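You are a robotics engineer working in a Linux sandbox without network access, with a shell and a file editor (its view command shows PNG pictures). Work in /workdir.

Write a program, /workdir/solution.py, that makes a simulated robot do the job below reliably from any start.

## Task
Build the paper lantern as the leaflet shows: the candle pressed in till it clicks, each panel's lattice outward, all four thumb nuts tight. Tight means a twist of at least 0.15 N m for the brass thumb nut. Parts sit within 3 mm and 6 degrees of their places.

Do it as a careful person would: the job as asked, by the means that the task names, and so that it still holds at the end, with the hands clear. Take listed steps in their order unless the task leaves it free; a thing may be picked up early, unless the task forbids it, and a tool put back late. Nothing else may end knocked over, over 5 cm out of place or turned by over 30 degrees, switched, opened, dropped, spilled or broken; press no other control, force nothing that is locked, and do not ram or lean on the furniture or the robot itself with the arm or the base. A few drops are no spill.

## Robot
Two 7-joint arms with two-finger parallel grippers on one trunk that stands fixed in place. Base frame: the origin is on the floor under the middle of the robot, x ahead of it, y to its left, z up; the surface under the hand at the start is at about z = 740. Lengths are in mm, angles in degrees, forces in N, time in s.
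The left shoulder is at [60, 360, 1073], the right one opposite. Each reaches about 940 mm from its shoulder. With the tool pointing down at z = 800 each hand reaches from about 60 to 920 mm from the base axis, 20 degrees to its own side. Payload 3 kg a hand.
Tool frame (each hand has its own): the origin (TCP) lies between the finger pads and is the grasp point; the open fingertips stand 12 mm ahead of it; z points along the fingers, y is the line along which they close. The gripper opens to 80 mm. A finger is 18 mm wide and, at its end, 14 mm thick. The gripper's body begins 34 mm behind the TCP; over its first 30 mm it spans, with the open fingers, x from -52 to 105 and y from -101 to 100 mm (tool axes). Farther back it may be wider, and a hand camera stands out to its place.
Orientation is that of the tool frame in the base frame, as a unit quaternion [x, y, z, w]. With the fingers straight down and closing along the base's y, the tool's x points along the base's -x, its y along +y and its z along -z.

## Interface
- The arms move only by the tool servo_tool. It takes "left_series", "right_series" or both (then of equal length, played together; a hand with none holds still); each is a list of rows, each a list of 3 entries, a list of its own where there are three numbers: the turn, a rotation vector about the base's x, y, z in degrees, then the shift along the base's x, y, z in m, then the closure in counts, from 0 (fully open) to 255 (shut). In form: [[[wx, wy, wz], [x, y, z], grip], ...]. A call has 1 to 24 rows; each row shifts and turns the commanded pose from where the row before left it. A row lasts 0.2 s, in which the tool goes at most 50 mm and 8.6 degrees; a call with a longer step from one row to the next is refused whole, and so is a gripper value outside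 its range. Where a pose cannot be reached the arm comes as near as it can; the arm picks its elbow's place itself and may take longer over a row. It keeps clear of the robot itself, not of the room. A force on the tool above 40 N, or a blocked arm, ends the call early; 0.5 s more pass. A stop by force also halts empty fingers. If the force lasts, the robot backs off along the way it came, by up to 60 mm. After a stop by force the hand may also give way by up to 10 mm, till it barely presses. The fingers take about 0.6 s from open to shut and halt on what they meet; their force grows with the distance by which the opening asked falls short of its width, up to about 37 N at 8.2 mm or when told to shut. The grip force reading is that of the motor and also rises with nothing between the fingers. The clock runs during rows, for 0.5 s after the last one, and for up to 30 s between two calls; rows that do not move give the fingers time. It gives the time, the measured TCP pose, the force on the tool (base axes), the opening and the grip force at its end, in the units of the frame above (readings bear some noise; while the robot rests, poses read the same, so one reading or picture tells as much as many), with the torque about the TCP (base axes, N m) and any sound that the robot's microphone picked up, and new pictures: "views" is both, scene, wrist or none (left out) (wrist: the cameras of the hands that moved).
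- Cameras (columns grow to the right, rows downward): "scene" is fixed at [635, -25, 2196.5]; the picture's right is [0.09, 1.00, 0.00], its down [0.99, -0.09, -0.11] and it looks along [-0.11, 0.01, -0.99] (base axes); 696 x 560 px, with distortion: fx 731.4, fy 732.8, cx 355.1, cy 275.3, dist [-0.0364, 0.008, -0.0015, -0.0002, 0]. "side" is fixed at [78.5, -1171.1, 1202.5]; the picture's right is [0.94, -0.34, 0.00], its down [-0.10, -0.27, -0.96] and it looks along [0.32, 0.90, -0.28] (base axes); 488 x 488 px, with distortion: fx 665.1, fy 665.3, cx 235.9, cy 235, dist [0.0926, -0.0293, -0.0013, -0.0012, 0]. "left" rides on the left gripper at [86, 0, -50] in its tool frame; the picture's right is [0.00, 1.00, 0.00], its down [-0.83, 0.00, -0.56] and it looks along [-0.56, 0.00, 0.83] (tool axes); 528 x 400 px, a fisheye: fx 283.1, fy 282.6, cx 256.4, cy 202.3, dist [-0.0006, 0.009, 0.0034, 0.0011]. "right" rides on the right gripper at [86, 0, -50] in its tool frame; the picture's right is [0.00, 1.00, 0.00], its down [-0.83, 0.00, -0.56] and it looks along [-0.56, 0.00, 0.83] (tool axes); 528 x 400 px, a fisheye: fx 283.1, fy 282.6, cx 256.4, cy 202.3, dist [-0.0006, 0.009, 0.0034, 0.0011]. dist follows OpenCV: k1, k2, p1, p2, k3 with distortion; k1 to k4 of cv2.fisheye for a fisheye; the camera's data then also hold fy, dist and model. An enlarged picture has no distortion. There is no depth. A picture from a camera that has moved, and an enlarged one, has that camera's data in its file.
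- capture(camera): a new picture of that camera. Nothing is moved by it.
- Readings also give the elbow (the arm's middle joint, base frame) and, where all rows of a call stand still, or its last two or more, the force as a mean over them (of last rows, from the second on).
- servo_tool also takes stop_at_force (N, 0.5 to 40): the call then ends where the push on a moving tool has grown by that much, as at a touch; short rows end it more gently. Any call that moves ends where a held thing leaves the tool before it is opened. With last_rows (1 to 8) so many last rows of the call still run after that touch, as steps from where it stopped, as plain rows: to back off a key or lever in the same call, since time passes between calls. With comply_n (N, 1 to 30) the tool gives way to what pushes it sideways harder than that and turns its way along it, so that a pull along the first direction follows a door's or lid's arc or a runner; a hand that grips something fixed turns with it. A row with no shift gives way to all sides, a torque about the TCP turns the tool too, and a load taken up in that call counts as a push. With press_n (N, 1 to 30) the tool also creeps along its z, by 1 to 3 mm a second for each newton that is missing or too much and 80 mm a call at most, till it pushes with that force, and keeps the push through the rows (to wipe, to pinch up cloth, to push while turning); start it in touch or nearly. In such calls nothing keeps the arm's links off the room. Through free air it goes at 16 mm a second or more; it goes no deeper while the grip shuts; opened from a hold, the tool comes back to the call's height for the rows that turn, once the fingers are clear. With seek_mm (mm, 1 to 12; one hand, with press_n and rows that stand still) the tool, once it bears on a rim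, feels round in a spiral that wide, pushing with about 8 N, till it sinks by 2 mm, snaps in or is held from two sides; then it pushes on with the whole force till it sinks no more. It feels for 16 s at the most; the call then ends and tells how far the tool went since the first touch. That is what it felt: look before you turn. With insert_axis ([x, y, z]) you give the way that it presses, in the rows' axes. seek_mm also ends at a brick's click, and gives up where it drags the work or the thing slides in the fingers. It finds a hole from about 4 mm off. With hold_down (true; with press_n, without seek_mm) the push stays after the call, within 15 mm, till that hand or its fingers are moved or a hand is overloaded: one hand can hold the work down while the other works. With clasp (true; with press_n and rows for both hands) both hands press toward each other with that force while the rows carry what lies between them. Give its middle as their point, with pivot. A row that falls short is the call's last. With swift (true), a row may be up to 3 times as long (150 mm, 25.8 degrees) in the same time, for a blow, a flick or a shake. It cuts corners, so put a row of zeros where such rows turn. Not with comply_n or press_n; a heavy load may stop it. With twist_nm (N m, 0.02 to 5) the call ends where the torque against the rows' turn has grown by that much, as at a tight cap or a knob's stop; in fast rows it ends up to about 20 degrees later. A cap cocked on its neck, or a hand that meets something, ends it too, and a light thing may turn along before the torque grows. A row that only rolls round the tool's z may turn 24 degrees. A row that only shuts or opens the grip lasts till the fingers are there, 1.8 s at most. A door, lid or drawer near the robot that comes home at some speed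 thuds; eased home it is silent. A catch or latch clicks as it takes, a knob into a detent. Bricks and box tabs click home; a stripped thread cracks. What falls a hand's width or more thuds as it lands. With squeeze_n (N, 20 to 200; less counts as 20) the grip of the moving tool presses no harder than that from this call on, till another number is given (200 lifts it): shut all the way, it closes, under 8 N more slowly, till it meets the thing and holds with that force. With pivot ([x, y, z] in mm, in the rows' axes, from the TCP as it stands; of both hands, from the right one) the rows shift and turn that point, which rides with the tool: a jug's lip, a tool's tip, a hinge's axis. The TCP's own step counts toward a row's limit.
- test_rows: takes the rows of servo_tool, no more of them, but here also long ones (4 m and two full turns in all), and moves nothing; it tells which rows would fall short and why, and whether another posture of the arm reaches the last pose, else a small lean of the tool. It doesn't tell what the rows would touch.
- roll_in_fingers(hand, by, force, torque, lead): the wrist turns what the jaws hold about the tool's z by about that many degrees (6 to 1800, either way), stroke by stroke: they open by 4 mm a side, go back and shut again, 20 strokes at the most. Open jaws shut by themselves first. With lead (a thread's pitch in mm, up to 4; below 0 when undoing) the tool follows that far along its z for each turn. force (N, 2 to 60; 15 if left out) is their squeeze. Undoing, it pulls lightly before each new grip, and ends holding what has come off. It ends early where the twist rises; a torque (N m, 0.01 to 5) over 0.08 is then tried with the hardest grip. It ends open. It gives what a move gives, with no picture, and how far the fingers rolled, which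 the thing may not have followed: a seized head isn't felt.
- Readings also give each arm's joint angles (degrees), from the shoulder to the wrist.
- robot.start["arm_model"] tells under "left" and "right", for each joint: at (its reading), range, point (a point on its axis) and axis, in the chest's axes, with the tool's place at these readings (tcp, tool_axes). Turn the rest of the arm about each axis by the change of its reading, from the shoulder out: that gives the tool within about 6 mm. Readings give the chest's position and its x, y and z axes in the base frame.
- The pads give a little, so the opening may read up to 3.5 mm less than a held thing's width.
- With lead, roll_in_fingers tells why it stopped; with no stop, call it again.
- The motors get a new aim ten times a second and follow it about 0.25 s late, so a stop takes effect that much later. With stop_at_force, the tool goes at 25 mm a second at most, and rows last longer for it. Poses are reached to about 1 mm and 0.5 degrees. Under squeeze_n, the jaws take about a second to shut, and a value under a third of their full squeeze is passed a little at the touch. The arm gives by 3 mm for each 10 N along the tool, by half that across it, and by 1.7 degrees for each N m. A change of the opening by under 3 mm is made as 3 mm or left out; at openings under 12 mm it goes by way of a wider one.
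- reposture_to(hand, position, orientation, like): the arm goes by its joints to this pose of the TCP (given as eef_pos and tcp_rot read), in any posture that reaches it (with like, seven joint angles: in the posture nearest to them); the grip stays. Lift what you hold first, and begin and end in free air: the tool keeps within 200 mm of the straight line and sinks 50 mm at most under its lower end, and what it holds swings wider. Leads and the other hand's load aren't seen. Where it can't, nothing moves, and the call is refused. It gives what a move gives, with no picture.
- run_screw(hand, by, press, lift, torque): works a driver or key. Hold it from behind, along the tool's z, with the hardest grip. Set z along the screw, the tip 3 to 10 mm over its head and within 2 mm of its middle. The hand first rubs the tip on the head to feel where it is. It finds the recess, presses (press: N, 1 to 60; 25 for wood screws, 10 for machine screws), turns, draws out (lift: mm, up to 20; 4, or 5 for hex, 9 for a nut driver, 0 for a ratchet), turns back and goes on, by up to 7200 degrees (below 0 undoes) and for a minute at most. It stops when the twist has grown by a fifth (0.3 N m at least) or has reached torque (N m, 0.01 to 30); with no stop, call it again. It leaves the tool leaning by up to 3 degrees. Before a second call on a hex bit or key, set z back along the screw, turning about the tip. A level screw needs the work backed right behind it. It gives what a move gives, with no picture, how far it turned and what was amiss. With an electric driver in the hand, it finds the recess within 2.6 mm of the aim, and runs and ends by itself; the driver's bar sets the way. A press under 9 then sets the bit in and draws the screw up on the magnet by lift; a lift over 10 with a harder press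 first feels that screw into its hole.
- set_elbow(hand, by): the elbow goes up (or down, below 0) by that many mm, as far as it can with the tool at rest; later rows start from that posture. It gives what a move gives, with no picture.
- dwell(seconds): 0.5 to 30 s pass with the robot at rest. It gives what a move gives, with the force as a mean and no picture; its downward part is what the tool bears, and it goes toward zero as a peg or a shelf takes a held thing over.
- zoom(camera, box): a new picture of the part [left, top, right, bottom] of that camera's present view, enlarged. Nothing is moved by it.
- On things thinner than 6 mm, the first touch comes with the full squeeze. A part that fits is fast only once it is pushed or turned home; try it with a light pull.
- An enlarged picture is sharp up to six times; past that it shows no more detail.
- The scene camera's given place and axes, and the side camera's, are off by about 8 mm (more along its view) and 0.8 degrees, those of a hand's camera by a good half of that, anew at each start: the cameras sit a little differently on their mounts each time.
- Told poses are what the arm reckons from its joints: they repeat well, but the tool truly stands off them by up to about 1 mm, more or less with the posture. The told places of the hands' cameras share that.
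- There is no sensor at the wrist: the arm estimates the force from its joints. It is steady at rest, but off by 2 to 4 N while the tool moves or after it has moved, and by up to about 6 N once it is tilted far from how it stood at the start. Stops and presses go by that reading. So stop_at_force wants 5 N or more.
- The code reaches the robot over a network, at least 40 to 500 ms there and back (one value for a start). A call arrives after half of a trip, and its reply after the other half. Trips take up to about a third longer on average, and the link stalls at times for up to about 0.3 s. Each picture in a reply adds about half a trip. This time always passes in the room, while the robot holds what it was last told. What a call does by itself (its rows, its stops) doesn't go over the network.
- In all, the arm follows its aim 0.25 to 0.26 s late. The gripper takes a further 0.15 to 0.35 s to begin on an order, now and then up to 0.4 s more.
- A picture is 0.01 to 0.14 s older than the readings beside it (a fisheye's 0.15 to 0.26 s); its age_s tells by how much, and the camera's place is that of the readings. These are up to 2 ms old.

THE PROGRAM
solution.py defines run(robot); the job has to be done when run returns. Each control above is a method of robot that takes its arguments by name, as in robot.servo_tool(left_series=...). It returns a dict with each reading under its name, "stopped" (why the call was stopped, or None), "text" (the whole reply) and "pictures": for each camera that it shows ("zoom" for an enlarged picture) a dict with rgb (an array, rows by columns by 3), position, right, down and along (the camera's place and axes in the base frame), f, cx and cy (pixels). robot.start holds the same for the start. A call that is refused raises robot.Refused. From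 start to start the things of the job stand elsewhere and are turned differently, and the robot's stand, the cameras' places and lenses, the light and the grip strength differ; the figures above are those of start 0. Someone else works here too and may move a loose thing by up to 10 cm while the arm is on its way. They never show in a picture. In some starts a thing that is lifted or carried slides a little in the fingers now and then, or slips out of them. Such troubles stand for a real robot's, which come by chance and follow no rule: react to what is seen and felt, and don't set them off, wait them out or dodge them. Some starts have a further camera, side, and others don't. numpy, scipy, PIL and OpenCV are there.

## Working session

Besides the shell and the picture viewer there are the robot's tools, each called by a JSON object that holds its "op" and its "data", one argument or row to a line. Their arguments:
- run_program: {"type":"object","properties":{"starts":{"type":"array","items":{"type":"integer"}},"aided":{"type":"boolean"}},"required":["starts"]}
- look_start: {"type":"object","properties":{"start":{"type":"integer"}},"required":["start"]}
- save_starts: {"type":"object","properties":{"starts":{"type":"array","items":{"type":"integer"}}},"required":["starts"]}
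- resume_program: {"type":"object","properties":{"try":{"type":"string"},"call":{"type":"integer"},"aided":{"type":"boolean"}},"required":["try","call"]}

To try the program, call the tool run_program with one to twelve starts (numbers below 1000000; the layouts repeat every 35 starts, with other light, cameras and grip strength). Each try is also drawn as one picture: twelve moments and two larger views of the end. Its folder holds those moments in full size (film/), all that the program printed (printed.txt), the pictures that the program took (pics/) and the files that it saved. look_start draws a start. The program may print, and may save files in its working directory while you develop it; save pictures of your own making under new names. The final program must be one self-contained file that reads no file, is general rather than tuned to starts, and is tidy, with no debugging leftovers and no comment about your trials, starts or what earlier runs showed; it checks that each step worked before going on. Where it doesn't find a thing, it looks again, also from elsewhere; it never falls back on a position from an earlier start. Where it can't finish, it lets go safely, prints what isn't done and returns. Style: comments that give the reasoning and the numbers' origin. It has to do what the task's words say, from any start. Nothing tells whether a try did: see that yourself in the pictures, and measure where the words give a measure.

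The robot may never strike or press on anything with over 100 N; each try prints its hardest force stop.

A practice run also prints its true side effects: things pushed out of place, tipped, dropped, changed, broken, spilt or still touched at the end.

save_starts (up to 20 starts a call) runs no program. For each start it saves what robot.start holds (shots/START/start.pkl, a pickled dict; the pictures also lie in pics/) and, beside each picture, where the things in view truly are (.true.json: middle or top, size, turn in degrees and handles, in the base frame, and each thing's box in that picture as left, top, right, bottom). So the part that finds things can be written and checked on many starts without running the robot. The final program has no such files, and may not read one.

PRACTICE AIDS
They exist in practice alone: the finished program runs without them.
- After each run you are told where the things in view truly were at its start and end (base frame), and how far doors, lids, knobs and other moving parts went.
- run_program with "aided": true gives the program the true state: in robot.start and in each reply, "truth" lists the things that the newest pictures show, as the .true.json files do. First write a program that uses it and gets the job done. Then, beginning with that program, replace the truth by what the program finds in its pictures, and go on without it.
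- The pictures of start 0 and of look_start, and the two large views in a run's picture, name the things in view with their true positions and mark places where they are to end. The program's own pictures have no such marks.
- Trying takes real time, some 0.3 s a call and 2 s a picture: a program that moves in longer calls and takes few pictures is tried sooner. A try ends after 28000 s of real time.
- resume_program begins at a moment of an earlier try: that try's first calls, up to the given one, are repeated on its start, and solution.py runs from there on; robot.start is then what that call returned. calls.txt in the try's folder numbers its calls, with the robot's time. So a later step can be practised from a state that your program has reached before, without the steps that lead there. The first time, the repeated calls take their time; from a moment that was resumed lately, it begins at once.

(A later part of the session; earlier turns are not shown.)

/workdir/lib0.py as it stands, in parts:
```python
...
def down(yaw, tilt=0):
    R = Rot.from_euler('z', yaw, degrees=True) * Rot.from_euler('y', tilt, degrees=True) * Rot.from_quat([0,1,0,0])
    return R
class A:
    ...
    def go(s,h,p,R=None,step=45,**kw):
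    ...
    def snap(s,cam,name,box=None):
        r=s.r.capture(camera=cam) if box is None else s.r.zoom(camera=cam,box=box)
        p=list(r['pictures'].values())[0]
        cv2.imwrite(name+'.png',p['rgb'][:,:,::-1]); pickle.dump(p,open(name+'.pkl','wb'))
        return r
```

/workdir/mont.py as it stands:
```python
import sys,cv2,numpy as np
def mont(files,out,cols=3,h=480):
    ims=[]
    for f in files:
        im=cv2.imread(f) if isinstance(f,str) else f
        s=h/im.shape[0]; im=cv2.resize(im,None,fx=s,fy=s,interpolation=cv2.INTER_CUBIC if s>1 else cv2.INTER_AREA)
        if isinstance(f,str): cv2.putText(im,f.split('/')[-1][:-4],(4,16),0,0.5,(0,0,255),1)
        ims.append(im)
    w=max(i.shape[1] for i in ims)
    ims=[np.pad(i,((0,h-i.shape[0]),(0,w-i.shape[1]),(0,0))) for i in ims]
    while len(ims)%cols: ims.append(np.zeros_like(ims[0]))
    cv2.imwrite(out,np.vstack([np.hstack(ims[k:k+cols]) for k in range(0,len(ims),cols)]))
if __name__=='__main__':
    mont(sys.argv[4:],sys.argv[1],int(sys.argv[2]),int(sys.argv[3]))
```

{"op": "run_program", "data": {
  "starts": [5],
  "aided": true
}}

```text
start 5: the program ran to its end; ended at 66 s after 44 calls; force stops 0; side effects: lantern post0 is still touched; picture: runs/007_start5/film.png
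truly, at the start (base frame, mm): lantern base middle [723.0, -10.0, 760.0], turned -176.0 degrees; lantern post middle [728.0, -172.0, 835.0], turned 11.0 degrees; paper panel middle [646.0, 167.0, 812.0], turned -88.0 degrees; lantern post middle [740.0, -230.0, 835.0], turned -79.0 degrees; paper panel middle [690.0, 169.0, 812.0], turned -88.0 degrees; lantern post middle [799.0, -218.0, 835.0], turned 101.0 degrees; paper panel middle [726.0, 170.0, 812.0], turned -88.0 degrees; lantern post middle [787.0, -160.0, 835.0], turned -169.0 degrees; paper panel middle [770.0, 172.0, 812.0], turned -88.0 degrees; lantern top frame middle [830.0, 365.0, 747.0], turned 85.0 degrees; candle middle [582.0, -377.0, 758.0], turned 77.0 degrees; brass thumb nut middle [838.0, 24.0, 748.0], turned 150.0 degrees; brass thumb nut middle [804.0, -364.0, 748.0], turned -28.0 degrees; brass thumb nut middle [891.0, -297.0, 748.0], turned -92.0 degrees; brass thumb nut middle [584.0, -215.0, 748.0], turned 148.0 degrees; panel stand middle [708.0, 170.0, 753.0], turned -88.0 degrees
truly, at the end (base frame, mm): lantern base middle [520.0, 1.0, 760.0], turned -172.0 degrees; lantern post middle [461.0, -60.0, 855.0], turned 0.0 degrees; paper panel middle [646.0, 167.0, 812.0], turned -88.0 degrees; lantern post middle [740.0, -230.0, 835.0], turned -78.0 degrees; paper panel middle [690.0, 169.0, 812.0], turned -88.0 degrees; lantern post middle [799.0, -218.0, 835.0], turned 102.0 degrees; paper panel middle [726.0, 170.0, 812.0], turned -88.0 degrees; lantern post middle [787.0, -160.0, 835.0], turned -168.0 degrees; paper panel middle [770.0, 172.0, 812.0], turned -88.0 degrees; lantern top frame middle [830.0, 365.0, 747.0], turned 85.0 degrees; candle middle [582.0, -377.0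, 758.0], turned 77.0 degrees; brass thumb nut middle [838.0, 24.0, 748.0], turned 150.0 degrees; brass thumb nut middle [804.0, -364.0, 748.0], turned -28.0 degrees; brass thumb nut middle [891.0, -297.0, 748.0], turned -92.0 degrees; brass thumb nut middle [584.0, -215.0, 748.0], turned 148.0 degrees; post stand middle [764.0, -195.0, 754.0], turned -78.0 degrees
 None [0.3, -0.8, -9.2] [-0.06, -0.05, -0.22] 43.7 42.3 None
carry 35.1 [ 5.197e+02 -2.000e-01  8.143e+02] None [1.2, 0.4, -7.9] [0.01, -0.08, -0.08] 43.7 41.7 None
STOP stopped in row 7 (right hand): the force on the tool changed by as much as was asked; the commanded pose now lies on the row's line, as far along as the tool got
set 37.6 [5.193e+02 5.000e-01 7.843e+02] None [0.8, -1.1, -6.5] [0.15, 0.05, -0.19] 43.7 42.4 stopped in row 7 (right hand): the force on the tool changed by as much as was asked; the commanded pose now lies on the row's line, as far along as the tool got
grip 39.0 [5.195e+02 6.000e-01 7.845e+02] None [-0.1, -0.2, -0.9] [0.04, -0.1, -0.25] 61.7 0.0 None
grip 42.4 [ 5.1950e+02 -4.0000e-01  1.0002e+03] None [2.0, -1.0, -0.1] [0.03, 0.18, -0.28] 35.6 0.0 None
atpost 48.9 [-0.4  0.2 -0.5] [-0.35  0.08  0.14] [2.3, -0.4, -1.7] [-0.07, 0.28, -0.12] 35.6 0.1 None
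grip 50.4 [ 727.6 -171.8  889.6] None [2.4, -0.8, -1.3] [-0.02, 0.27, -0.15] 20.0 42.0 None
postup 53.2 [ 727.3 -172.4 1080.5] None [1.6, -0.4, -1.9] [-0.1, -0.08, -0.27] 20.0 42.2 None
over 63.2 [460.5 -59.7 914.3] None [1.9, -0.1, 0.0] [-0.2, 0.01, -0.2] 20.0 41.8 None
STOP stopped in row 3 (right hand): the force on the tool changed by as much as was asked; the commanded pose now lies on the row's line, as far along as the tool got
ins 65.8 [460.2 -60.  909.4] None [2.1, -0.6, -1.0] [-0.01, 0.0, -0.19] 20.0 41.9 stopped in row 3 (right hand): the force on the tool changed by as much as was asked; the commanded pose now lies on the row's line, as far along as the tool got
time_s: 65.8
left_eef_pos: [450.9, 549.0, 1100.2]
left_tcp_rot: [-0.001, 1.0, -0.001, 0.0]
left_ft_force: [-0.5, 0.2, -1.2]
left_ft_torque: [-0.05, -0.07, -0.14]
left_opening: 79.9
left_finger_force: 0.0
left_joint angles: [-8.8, -21.8, -15.5, 136.3, -6.2, 64.9, -20.6]
left_elbow: [14.0, 374.9, 1396.0]
right_eef_pos: [460.2, -60.0, 909.4]
right_tcp_rot: [0.002, 1.0, 0.0, 0.0]
right_ft_force: [2.1, -0.6, -1.0]
right_ft_torque: [-0.01, 0.0, -0.19]
right_opening: 20.0
right_finger_force: 41.9
right_joint angles: [20.5, 7.0, 16.2, 137.0, -3.3, 36.4, 39.5]
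right_elbow: [162.1, -298.0, 1377.0]
right joints allow a turn about the tool's z of: [80.0, -250.0]
chest position: [-0.2, -0.1, 1073.1]
chest axes: [[1.0, 0.0, 0.0], [0.0, 1.0, 0.0], [0.0, 0.0, 1.0]]
stopped in row 3 (right hand): the force on the tool changed by as much as was asked; the commanded pose now lies on the row's line, as far along as the tool got
```

```bash
cd /workdir/runs/007_start5; head -20 printed.txt | cut -c1-160; python3 ../../mont.py ../../view/a.png 4 480 p0.png p1.png p2.png p3.png p4.png p5.png p6.png p7.png
```

```text
far 5.4 [ 0.5 -0.1 -0.4] [-0.11  0.11  0.  ] [0.7, -1.0, -0.8] [0.07, 0.0, -0.21] 79.9 0.0 None
dwell 6.7 [ 0.1 -0.4 -0.3] [0. 0. 0.] [0.2, -0.7, -1.3] [0.04, -0.03, -0.22] 79.9 0.0 None
dwell 8.1 [ 0.1 -0.4 -0.3] [0. 0. 0.] [0.3, -0.8, -1.2] [0.04, -0.03, -0.22] 79.9 0.0 None
dwell 9.4 [ 0.1 -0.4 -0.3] [0. 0. 0.] [0.2, -0.7, -1.3] [0.03, -0.04, -0.21] 79.9 0.0 None
zero 10.4 [ 0.1 -0.4 -0.3] [0. 0. 0.] [0.2, -0.8, -1.2] [0.04, -0.03, -0.22] 79.9 0.1 None
zero 11.5 [ 0.1 -0.4 -0.3] [0. 0. 0.] [0.2, -0.8, -1.3] [0.04, -0.03, -0.21] 79.9 0.1 None
corr 12.6 [ 0.1 -0.4 -0.3] [0. 0. 0.] [0.3, -0.8, -1.3] [0.04, -0.02, -0.2] 79.9 0.0 None
corr 13.6 [0.3 0.6 0. ] [0. 0. 0.] [1.0, -1.3, -2.0] [0.1, 0.04, -0.22] 79.9 0.0 None
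corr 14.8 [-1.  -0.2  0. ] [0. 0. 0.] [1.4, -0.6, -1.0] [0.06, 0.1, -0.29] 79.9 0.0 None
0.3 15.8 [-0.5  0.2  0.5] [0. 0. 0.] [1.5, -1.2, -1.3] [0.1, 0.07, -0.33] 79.9 0.0 None
0.3 16.9 [0.6 0.  0.5] [0. 0. 0.] [1.1, -1.3, -1.8] [0.08, 0.08, -0.32] 79.9 0.0 None
0.3 17.9 [0.6 0.  0.6] [0. 0. 0.] [1.1, -1.2, -1.8] [0.07, 0.08, -0.33] 79.9 0.1 None
0.3 19.0 [0.6 0.  0.6] [0. 0. 0.] [1.1, -1.2, -1.8] [0.07, 0.08, -0.32] 79.9 0.0 None
grip 20.4 [ 723.6  -10.  1000.6] None [1.1, -1.2, -1.8] [0.07, 0.07, -0.32] 61.0 0.1 None
above 22.3 [1.1 0.  0.9] [0. 0. 0.] [1.9, -0.3, 0.9] [-0.03, 0.15, -0.2] 61.0 0.1 None
STOP stopped in row 8 (right hand): the force on the tool changed by as much as was asked; the commanded pose now lies on the row's line, as far along as the to
touch 24.8 [722.3  -9.3 782.3] None [0.6, 0.6, 0.5] [-0.04, -0.04, -0.15] 61.0 0.1 stopped in row 8 (right hand): the force on the tool changed by as much as wa
up 25.8 [722.5  -9.5 784.5] None [-0.1, 0.7, -0.5] [-0.12, -0.14, -0.21] 61.0 0.2 None
grip 27.8 [722.5  -9.8 784.4] None [-0.2, 1.1, 0.1] [-0.24, -0.18, -0.28] 43.7 41.6 None
lift 30.0 [723.5 -10.1 814.5] None [0.3, -0.9, -9.3] [-0.05, -0.05, -0.21] 43.7 41.8 None
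```

View /workdir/view/a.png

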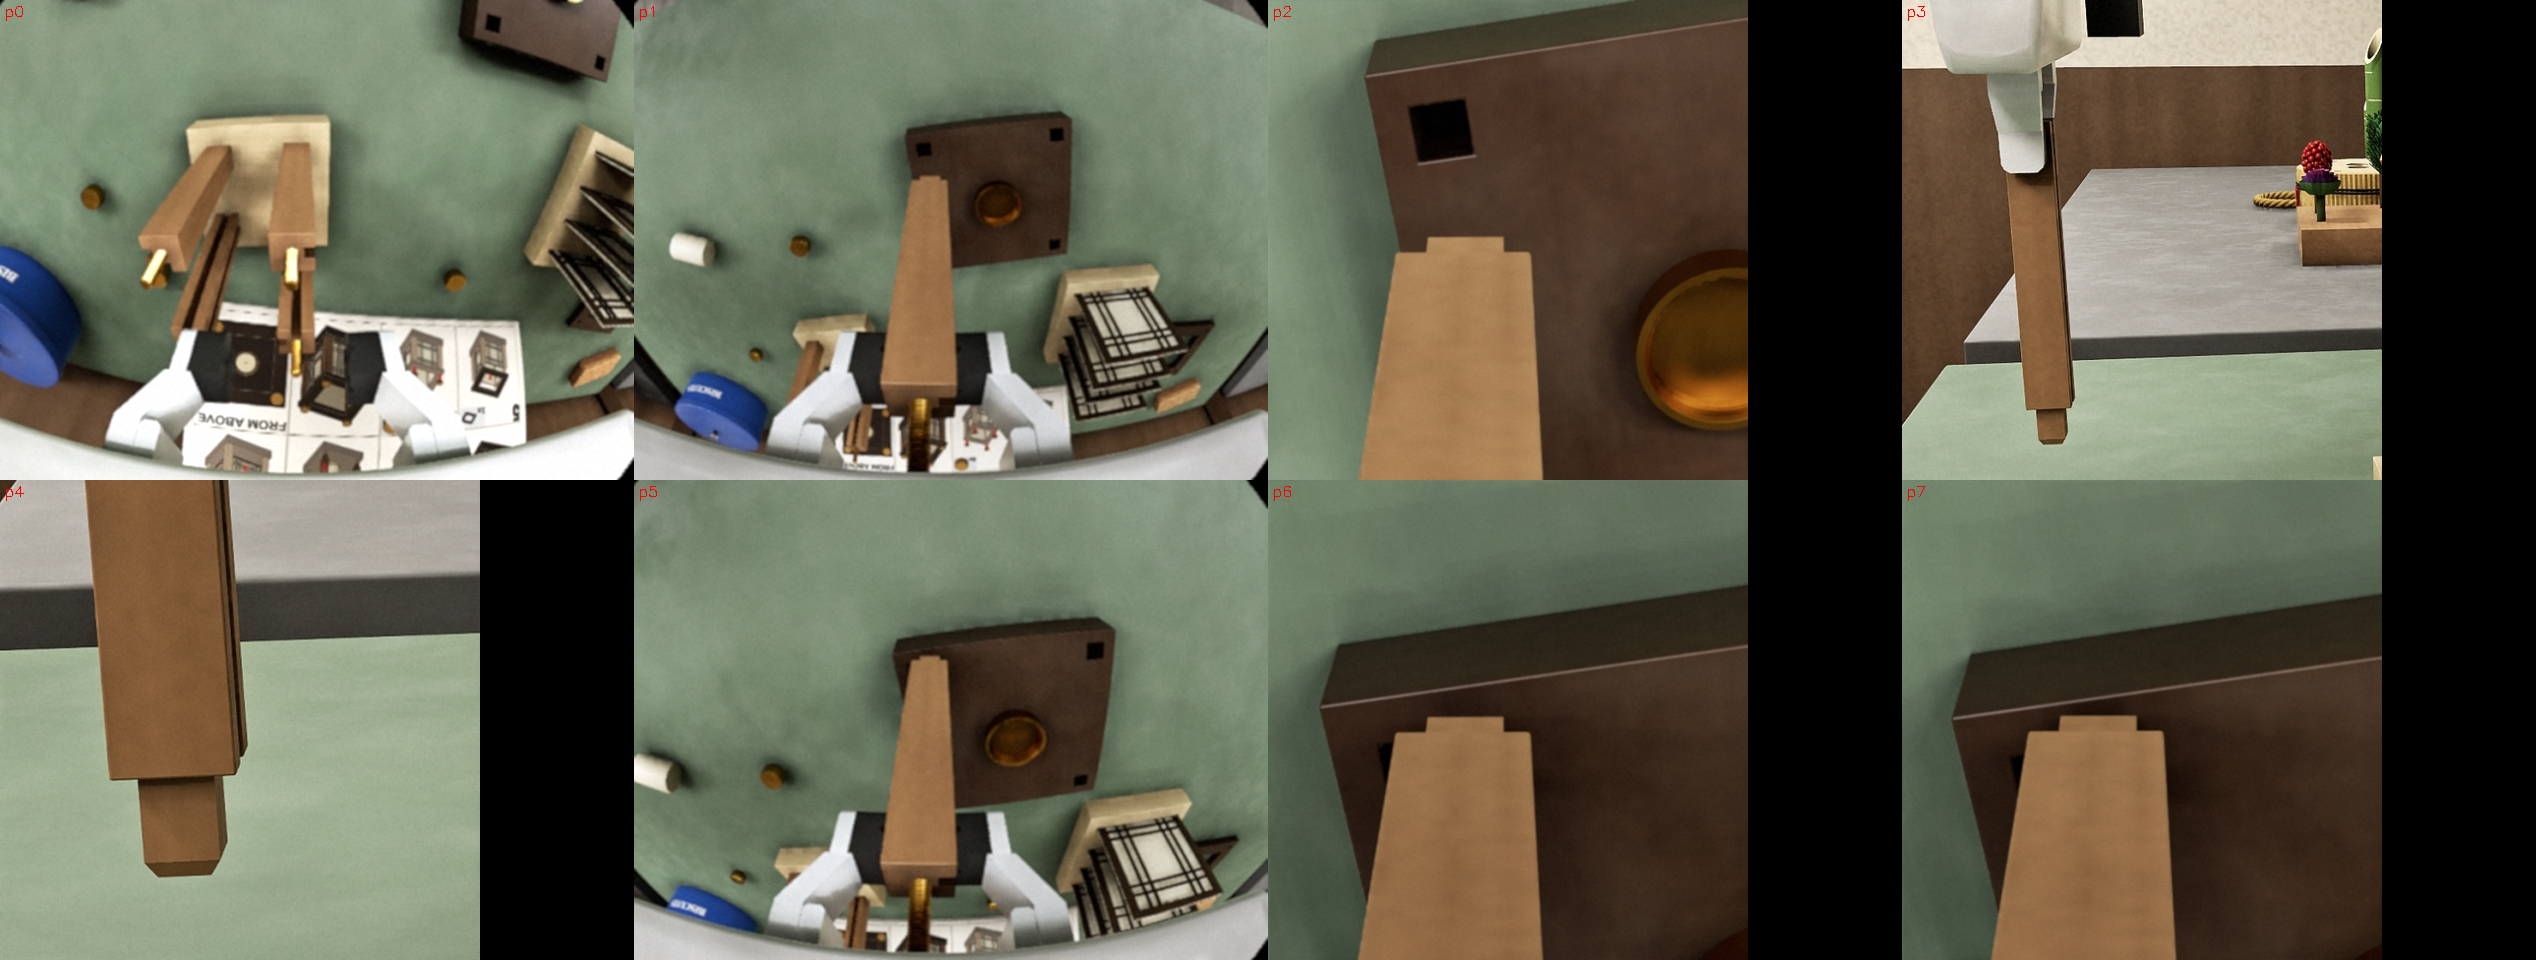

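```bash
cd /workdir
python3 -c "
import cv2,numpy as np,pickle
from mont import mont
ims=[]
for i in range(6,36):
    s=pickle.load(open(f'shots/{i}/start.pkl','rb')); 
    im=s['pictures']['right' if i%2 else 'left']['rgb'][:,:,::-1].copy(); cv2.putText(im,str(i),(5,30),0,1,(0,0,255),2); ims.append(im)
mont(ims,'view/a.png',6,250)
for i in range(0,40,4):
    s=pickle.load(open(f'shots/{i}/start.pkl','rb')); 
    print(i,[(c,p['rgb'].shape[:2],p['f'],p['cx'],p['cy']) for c,p in s['pictures'].items() if c in('left','right')], s['arm_model']['left']['range'][6])
"

```

```text
0 [('right', (400, 528), 283.1, 256.4, 202.3), ('left', (400, 528), 283.1, 256.4, 202.3)] [-209.0, 119.0]
4 [('right', (400, 528), 283.1, 256.4, 202.3), ('left', (400, 528), 283.1, 256.4, 202.3)] [-209.0, 119.0]
8 [('right', (400, 528), 283.1, 256.4, 202.3), ('left', (400, 528), 283.1, 256.4, 202.3)] [-209.0, 119.0]
12 [('right', (400, 528), 283.1, 256.4, 202.3), ('left', (400, 528), 283.1, 256.4, 202.3)] [-209.0, 119.0]
16 [('right', (400, 528), 283.1, 256.4, 202.3), ('left', (400, 528), 283.1, 256.4, 202.3)] [-209.0, 119.0]
20 [('right', (400, 528), 283.1, 256.4, 202.3), ('left', (400, 528), 283.1, 256.4, 202.3)] [-209.0, 119.0]
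24 [('right', (400, 528), 283.1, 256.4, 202.3), ('left', (400, 528), 283.1, 256.4, 202.3)] [-209.0, 119.0]
28 [('right', (400, 528), 283.1, 256.4, 202.3), ('left', (400, 528), 283.1, 256.4, 202.3)] [-209.0, 119.0]
32 [('right', (400, 528), 283.1, 256.4, 202.3), ('left', (400, 528), 283.1, 256.4, 202.3)] [-209.0, 119.0]
36 [('right', (400, 528), 283.1, 256.4, 202.3), ('left', (400, 528), 283.1, 256.4, 202.3)] [-209.0, 119.0]
```

View /workdir/view/a.png

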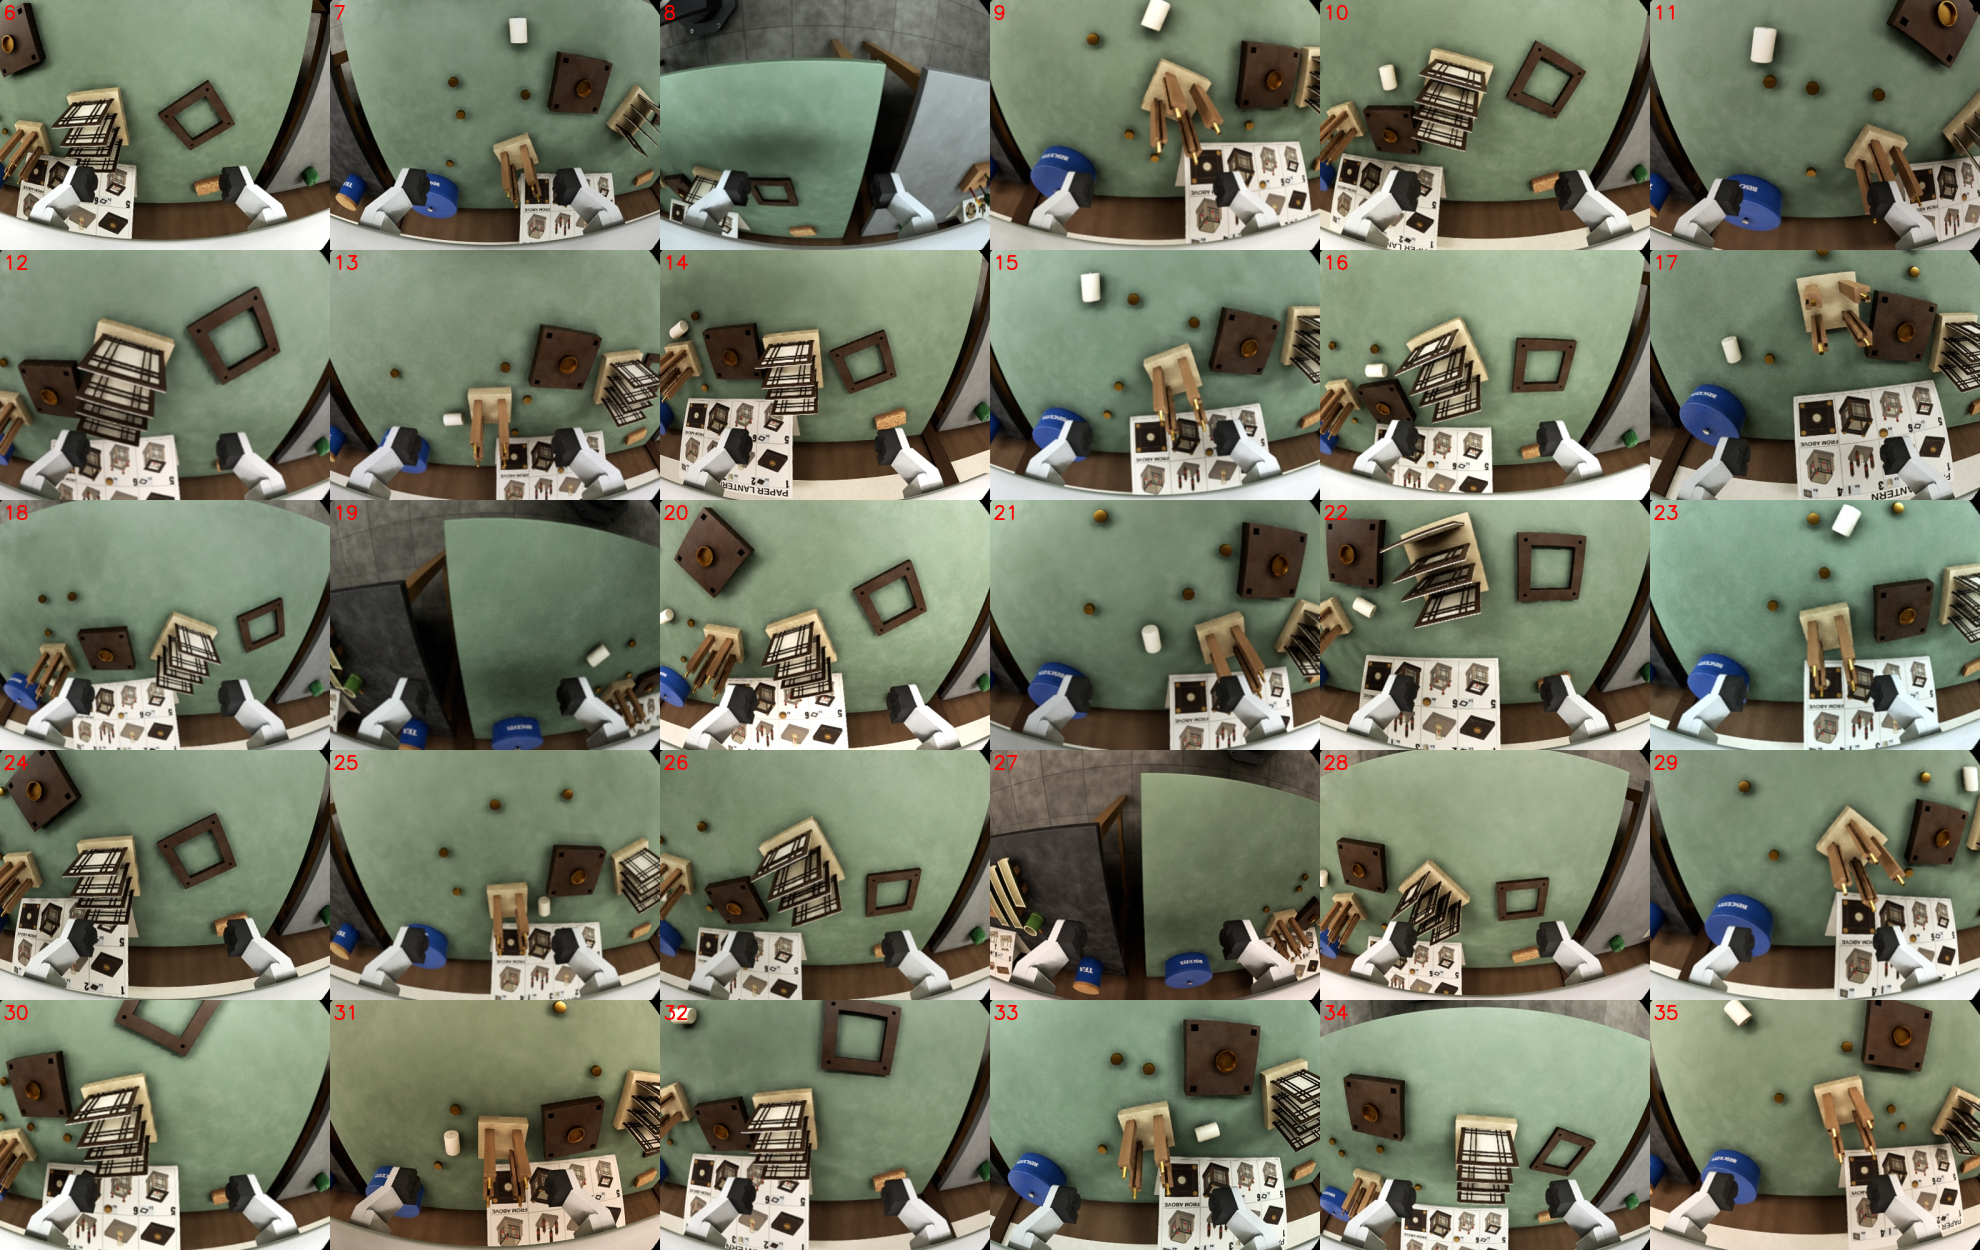

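```bash
cd /workdir; cat >> lib0.py <<'E'
def T(r,n): return [t for t in r['truth'] if t['name']==n]
def rep(a,tag,h):
    r=a.last
    print(tag,r['time_s'],r[h+'_eef_pos'],r[h+'_ft_force'],r[h+'_ft_torque'],r[h+'_opening'],r[h+'_finger_force'],(r['stopped'] or '')[:60],{k:v for k,v in r.items() if 'sound' in k})
def grip(a,h,g,**kw):
    a.grip[h]=g; a.last=a.r.servo_tool(**{h+'_series':[[[0,0,0],[0,0,0],g]]},**kw); rep(a,'grip',h)
def sidebox(a,P,half,cam='side'):
    c=a.r.start['pictures'][cam]
    d=np.array(P)-c['position']; H,W=c['rgb'].shape[:2]
    z=d@c['along']; u=c['cx']+c['f']*(d@c['right'])/z; v=c['cy']+c['f']*(d@c['down'])/z; r=c['f']*half/z
    return [int(np.clip(x,0,m)) for x,m in zip((u-r,v-r,u+r,v+r),(W,H,W,H))]
E
cat lib0.py > solution.py; cat >> solution.py <<'E'
def run(robot):
    a=A(robot); S=robot.start
    a.go('left',[450,550,1100]); a.go('right',[530,-206,1100])
    # post tops
    a.go('right',[660+60,-221,1000],down(16)); a.snap('right','q0',[206,60,306,160])
    a.go('right',[620,-221-12,945],down(16)); a.snap('right','q1'); a.snap('right','q2',[206,170,306,270])
    a.go('right',[530,-206,1100])
    a.snap('side','q3',sidebox(a,[680,-200,900],45))
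    # nut
    grip(a,'right',120)
    a.go('right',[545,-182,800],down(0)); a.go('right',[545,-182,754.5],step=10); grip(a,'right',255)
    a.snap('right','n0',[196,220,316,340])
    a.go('right',[545,-182,850]); a.go('right',[420,-420,1000]); a.go('right',[420,-420,1000],Rot.from_euler('x',-80,degrees=True)*down(0))
    a.snap('side','n1',sidebox(a,[420,-425,1000],30))
    a.go('right',[420,-420,1000],down(0)); a.snap('side','n2',sidebox(a,[420,-425,1000],30))
    a.go('right',[545,-182,850]); a.go('right',[545,-182,755],step=10); grip(a,'right',120); a.go('right',[545,-182,900]); a.go('right',[400,-560,1100])
    # panel
    grip(a,'left',190)
    a.go('left',[644,224.5,1000],down(-100)); a.snap('left','a0'); a.go('left',[644,224.5,900]); a.snap('left','a1'); a.go('left',[644,224.5,869],step=10); grip(a,'left',255)
    a.go('left',[644,224.5,1050],step=20); rep(a,'up','left')
    a.go('left',[450,-100,1050],down(-100)); a.snap('left','a2'); a.snap('left','a3',[206,50,306,220]); a.snap('left','a4',[176,160,336,320])
    a.snap('side','a5',sidebox(a,[450,-100,990],85))
    a.go('left',[450,-100,1050],down(-20)); a.snap('side','a6',sidebox(a,[450,-100,990],85))
    a.go('left',[450,-100,1050],down(-200)); a.snap('side','a7',sidebox(a,[450,-100,990],85))
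    a.go('left',[450,200,1050],down(-90)); a.go('right',[450-86,60,960],down(0));  a.go('right',[400,-20,960],Rot.from_euler('z',70,degrees=True)*down(0,-45))
    a.snap('right','a8')
E
```

```text
(no output)
```

{"op": "run_program", "data": {
  "starts": [0],
  "aided": true
}}

```text
start 0: the program ran to its end; ended at 80 s after 46 calls; force stops 1, the hardest at 41 N; side effects: lantern panel0 is still touched; picture: runs/008_start0/film.png
truly, at the start (base frame, mm): lantern base middle [503.0, -68.0, 760.0], turned 88.0 degrees; lantern post middle [644.0, -164.0, 835.0], turned 16.0 degrees; paper panel middle [642.0, 225.0, 812.0], turned -100.0 degrees; lantern post middle [660.0, -221.0, 835.0], turned -74.0 degrees; paper panel middle [686.0, 217.0, 812.0], turned -100.0 degrees; lantern post middle [718.0, -205.0, 835.0], turned 106.0 degrees; paper panel middle [721.0, 211.0, 812.0], turned -100.0 degrees; lantern post middle [701.0, -147.0, 835.0], turned -164.0 degrees; paper panel middle [764.0, 204.0, 812.0], turned -100.0 degrees; lantern top frame middle [440.0, 354.0, 747.0], turned -92.0 degrees; candle middle [461.0, -413.0, 758.0], turned -143.0 degrees; brass thumb nut middle [752.0, 6.0, 748.0], turned -92.0 degrees; brass thumb nut middle [545.0, -182.0, 748.0], turned -176.0 degrees; brass thumb nut middle [671.0, -336.0, 748.0], turned -168.0 degrees; brass thumb nut middle [697.0, -45.0, 748.0], turned 90.0 degrees; panel stand middle [703.0, 214.0, 753.0], turned -100.0 degrees
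truly, at the end (base frame, mm): lantern base middle [503.0, -68.0, 760.0], turned 88.0 degrees; lantern post middle [644.0, -164.0, 835.0], turned 16.0 degrees; paper panel middle [449.0, 200.0, 994.0], turned -90.0 degrees; lantern post middle [660.0, -221.0, 835.0], turned -74.0 degrees; paper panel middle [686.0, 217.0, 813.0], turned -100.0 degrees; lantern post middle [718.0, -205.0, 835.0], turned 106.0 degrees; paper panel middle [721.0, 211.0, 813.0], turned -100.0 degrees; lantern post middle [701.0, -147.0, 835.0], turned -164.0 degrees; paper panel middle [764.0, 204.0, 813.0], turned -100.0 degrees; lantern top frame middle [440.0, 354.0, 747.0], turned -92.0 degrees; candle middle [461.0, -413.0, 758.0], turned -143.0 degrees; brass thumb nut middle [752.0, 6.0, 748.0], turned -92.0 degrees; brass thumb nut middle [545.0, -181.0, 748.0], turned -175.0 degrees; brass thumb nut middle [671.0, -336.0, 748.0], turned -168.0 degrees; brass thumb nut middle [697.0, -45.0, 748.0], turned 90.0 degrees; post stand middle [681.0, -184.0, 754.0], turned -74.0 degrees
grip 12.5 [529.7, -205.4, 1099.5] [0.7, 3.4, 0.3] [-0.34, 0.14, 0.0] 41.9 0.0  {}
STOP stopped in row 5 (right hand): the force on the tool passed its limit at 41 N (the readings are from after the stop); the commanded pose is now the measured one
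grip 18.4 [545.1, -181.8, 765.0] [-3.2, -0.1, 1.4] [-0.07, -0.21, 0.13] 22.2 37.0  {}
grip 36.4 [545.9, -182.3, 764.2] [-2.2, -1.7, 1.8] [-0.14, -0.17, 0.11] 41.9 0.1  {}
grip 44.1 [449.3, 550.6, 1099.5] [0.2, -1.4, 0.8] [0.18, -0.02, -0.09] 20.6 0.0  {}
grip 52.6 [643.9, 224.5, 868.6] [-1.8, -0.1, 1.5] [-0.09, -0.35, 0.12] 4.5 36.6  {}
up 55.4 [644.5, 224.5, 1049.4] [-0.4, -1.0, -0.8] [0.12, -0.16, 0.02] 4.5 36.8  {}
```

```bash
cd /workdir/runs/008_start0; python3 ../../mont.py ../../view/a.png 4 400 q0.png q1.png q2.png q3.png n0.png n1.png n2.png a0.png a1.png a2.png a3.png a4.png a5.png a6.png a7.png a8.png
```

```text
(no output)
```

View /workdir/view/a.png

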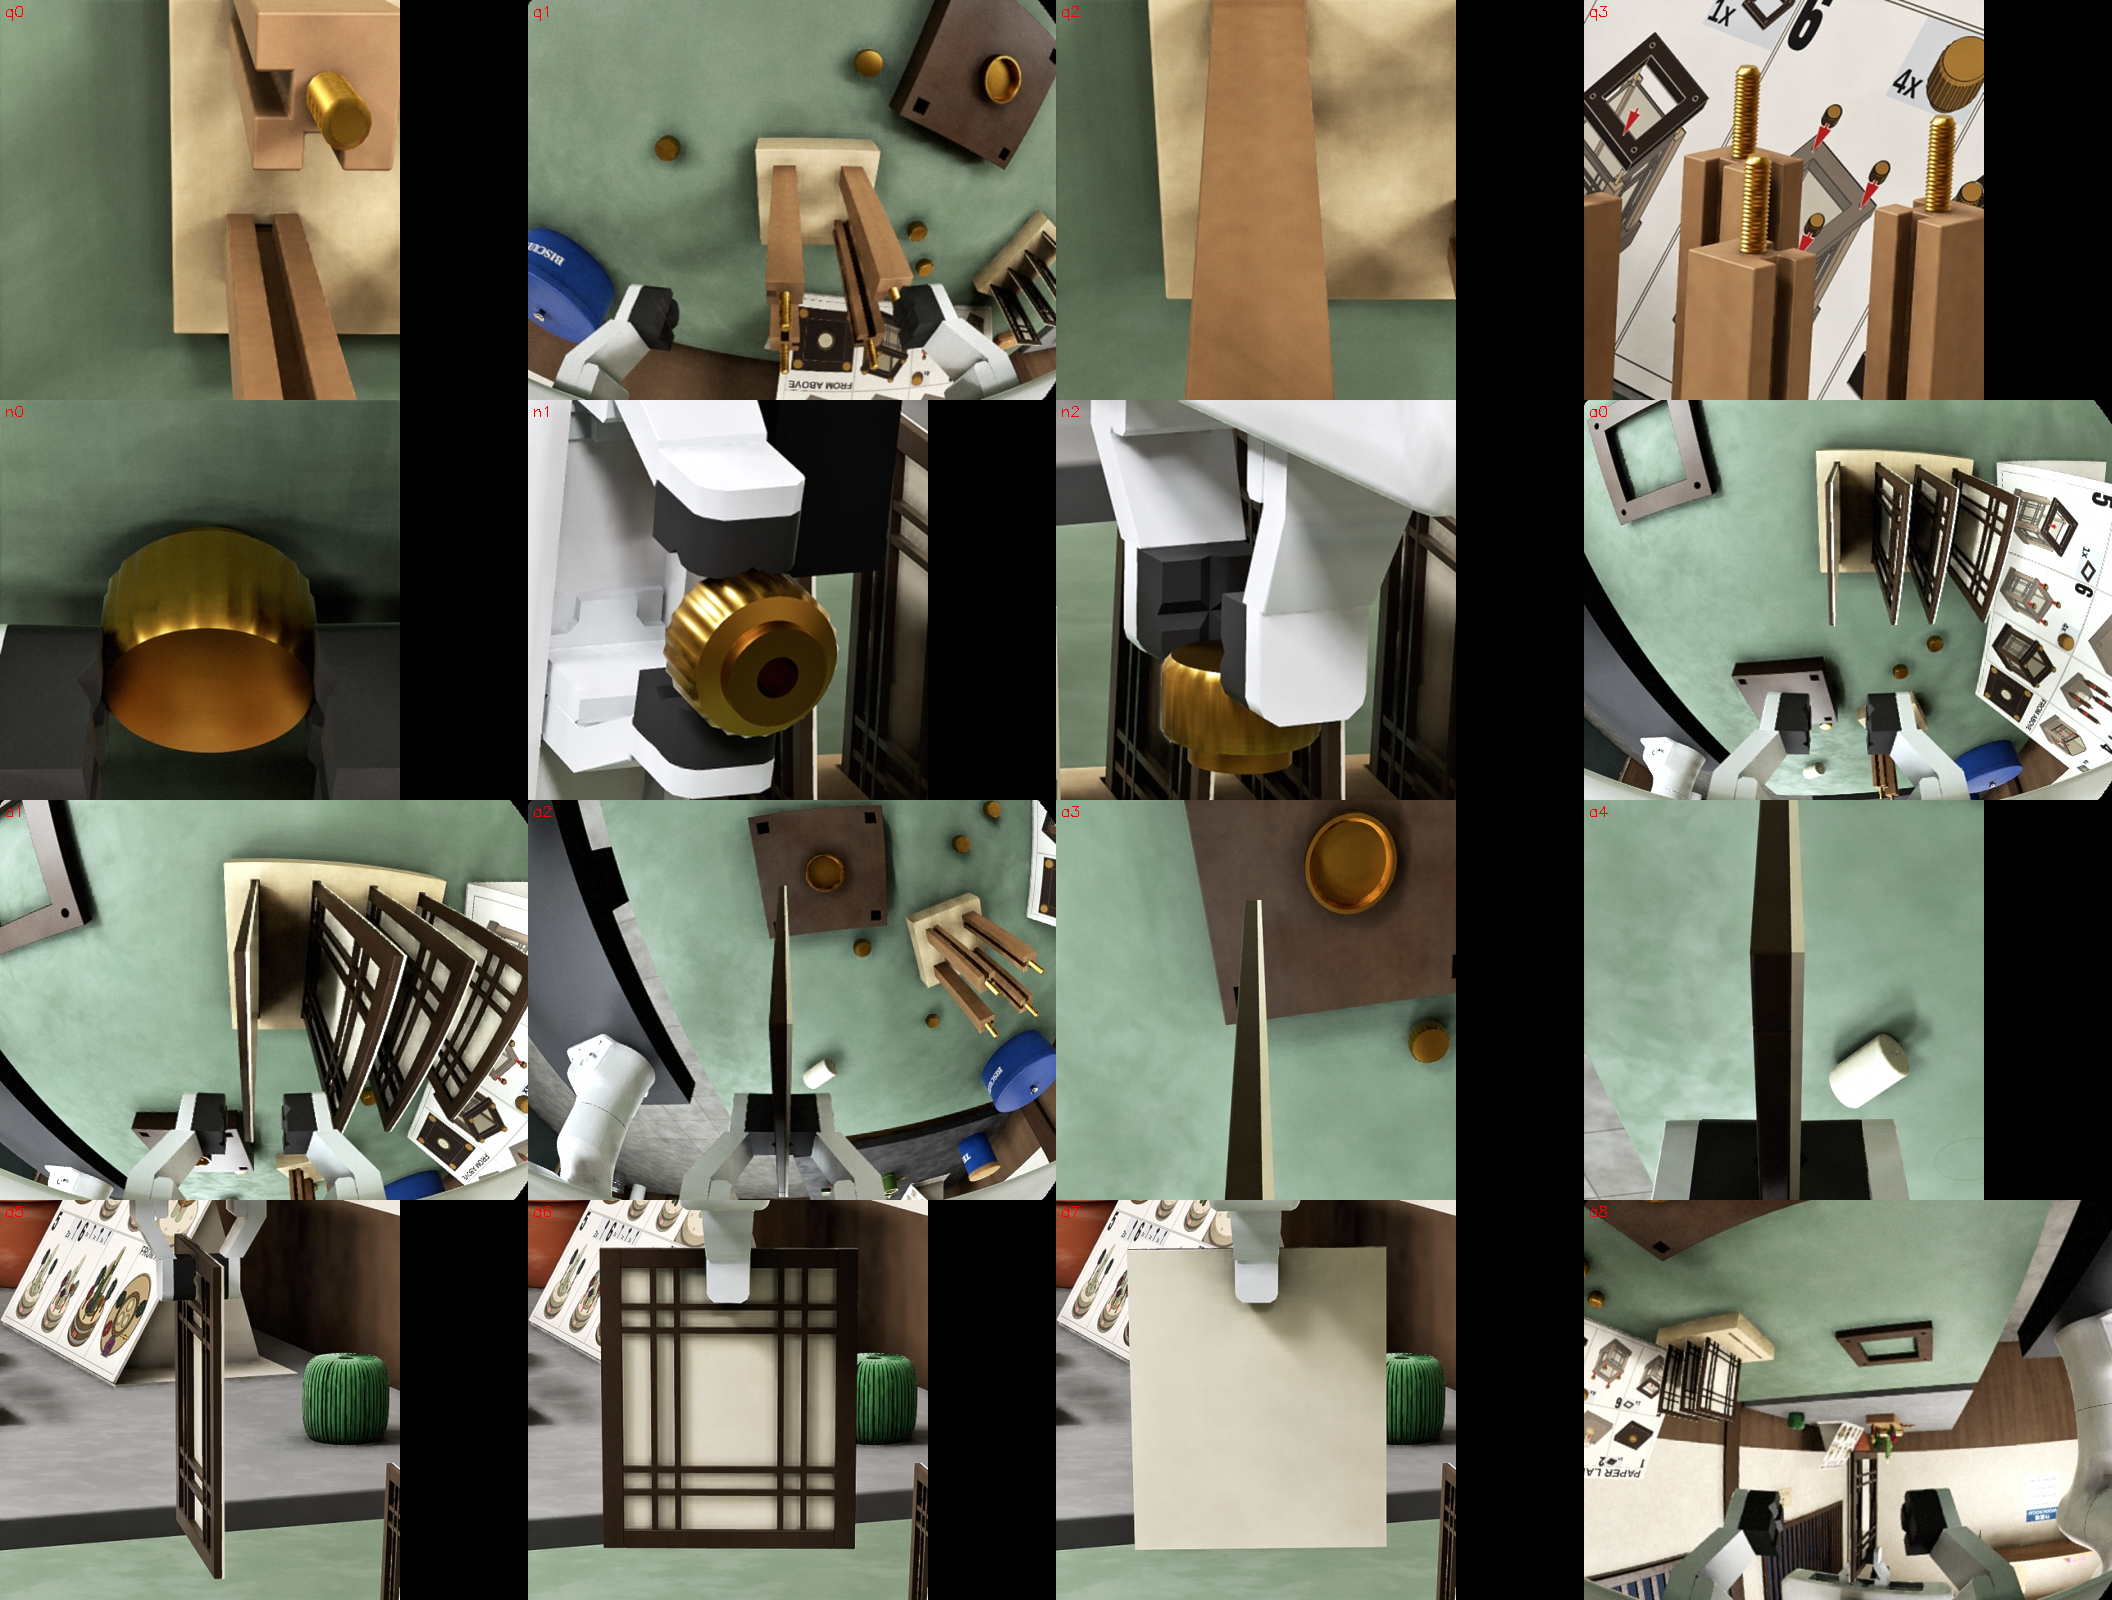

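```bash
cd /workdir
cat lib0.py > solution.py; cat >> solution.py <<'E'
def run(robot):
    a=A(robot); S=robot.start
    a.go('left',[400,560,1150]); a.go('right',[560,-280,1200],down(0,20)); robot.capture(camera='right')
    a.go('right',[640,-30,1200],down(0,20)); robot.capture(camera='right')
    b=np.array(T(S,'lantern base')[0]['centre'])
    a.go('right',[400,-560,1150],down(0))
    a.go('left',[560,300,1200],down(0,20)); robot.capture(camera='left')
    print(a.last['left_eef_pos'],a.last['left_tcp_rot'])
E
python3 -c "
import pickle,numpy as np
from scipy.spatial.transform import Rotation as Rot
for h in ['left','right']:
  o=[]
  for i in range(40):
    s=pickle.load(open(f'shots/{i}/start.pkl','rb')); p=s['pictures'][h]; R=Rot.from_quat(s[h+'_tcp_rot']).as_matrix()
    o.append(np.r_[R.T@(p['position']-s[h+'_eef_pos']),R.T@p['along'],R.T@p['right']])
  o=np.array(o); print(h,o.mean(0).round(4),o.std(0).round(4))
"
```

```text
left [ 8.62751e+01 -8.33000e-02 -5.05024e+01 -5.62400e-01 -0.00000e+00
  8.26900e-01  3.00000e-04  1.00000e+00  2.00000e-04] [5.514e-01 4.786e-01 2.826e-01 7.000e-04 1.100e-03 5.000e-04 1.000e-03
 0.000e+00 1.000e-03]
right [ 8.62900e+01 -7.39000e-02 -4.98646e+01 -5.62300e-01 -1.00000e-04
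  8.27000e-01  1.00000e-04  1.00000e+00  2.00000e-04] [4.360e-01 4.697e-01 1.713e-01 6.000e-04 1.100e-03 4.000e-04 1.000e-03
 0.000e+00 1.100e-03]
```

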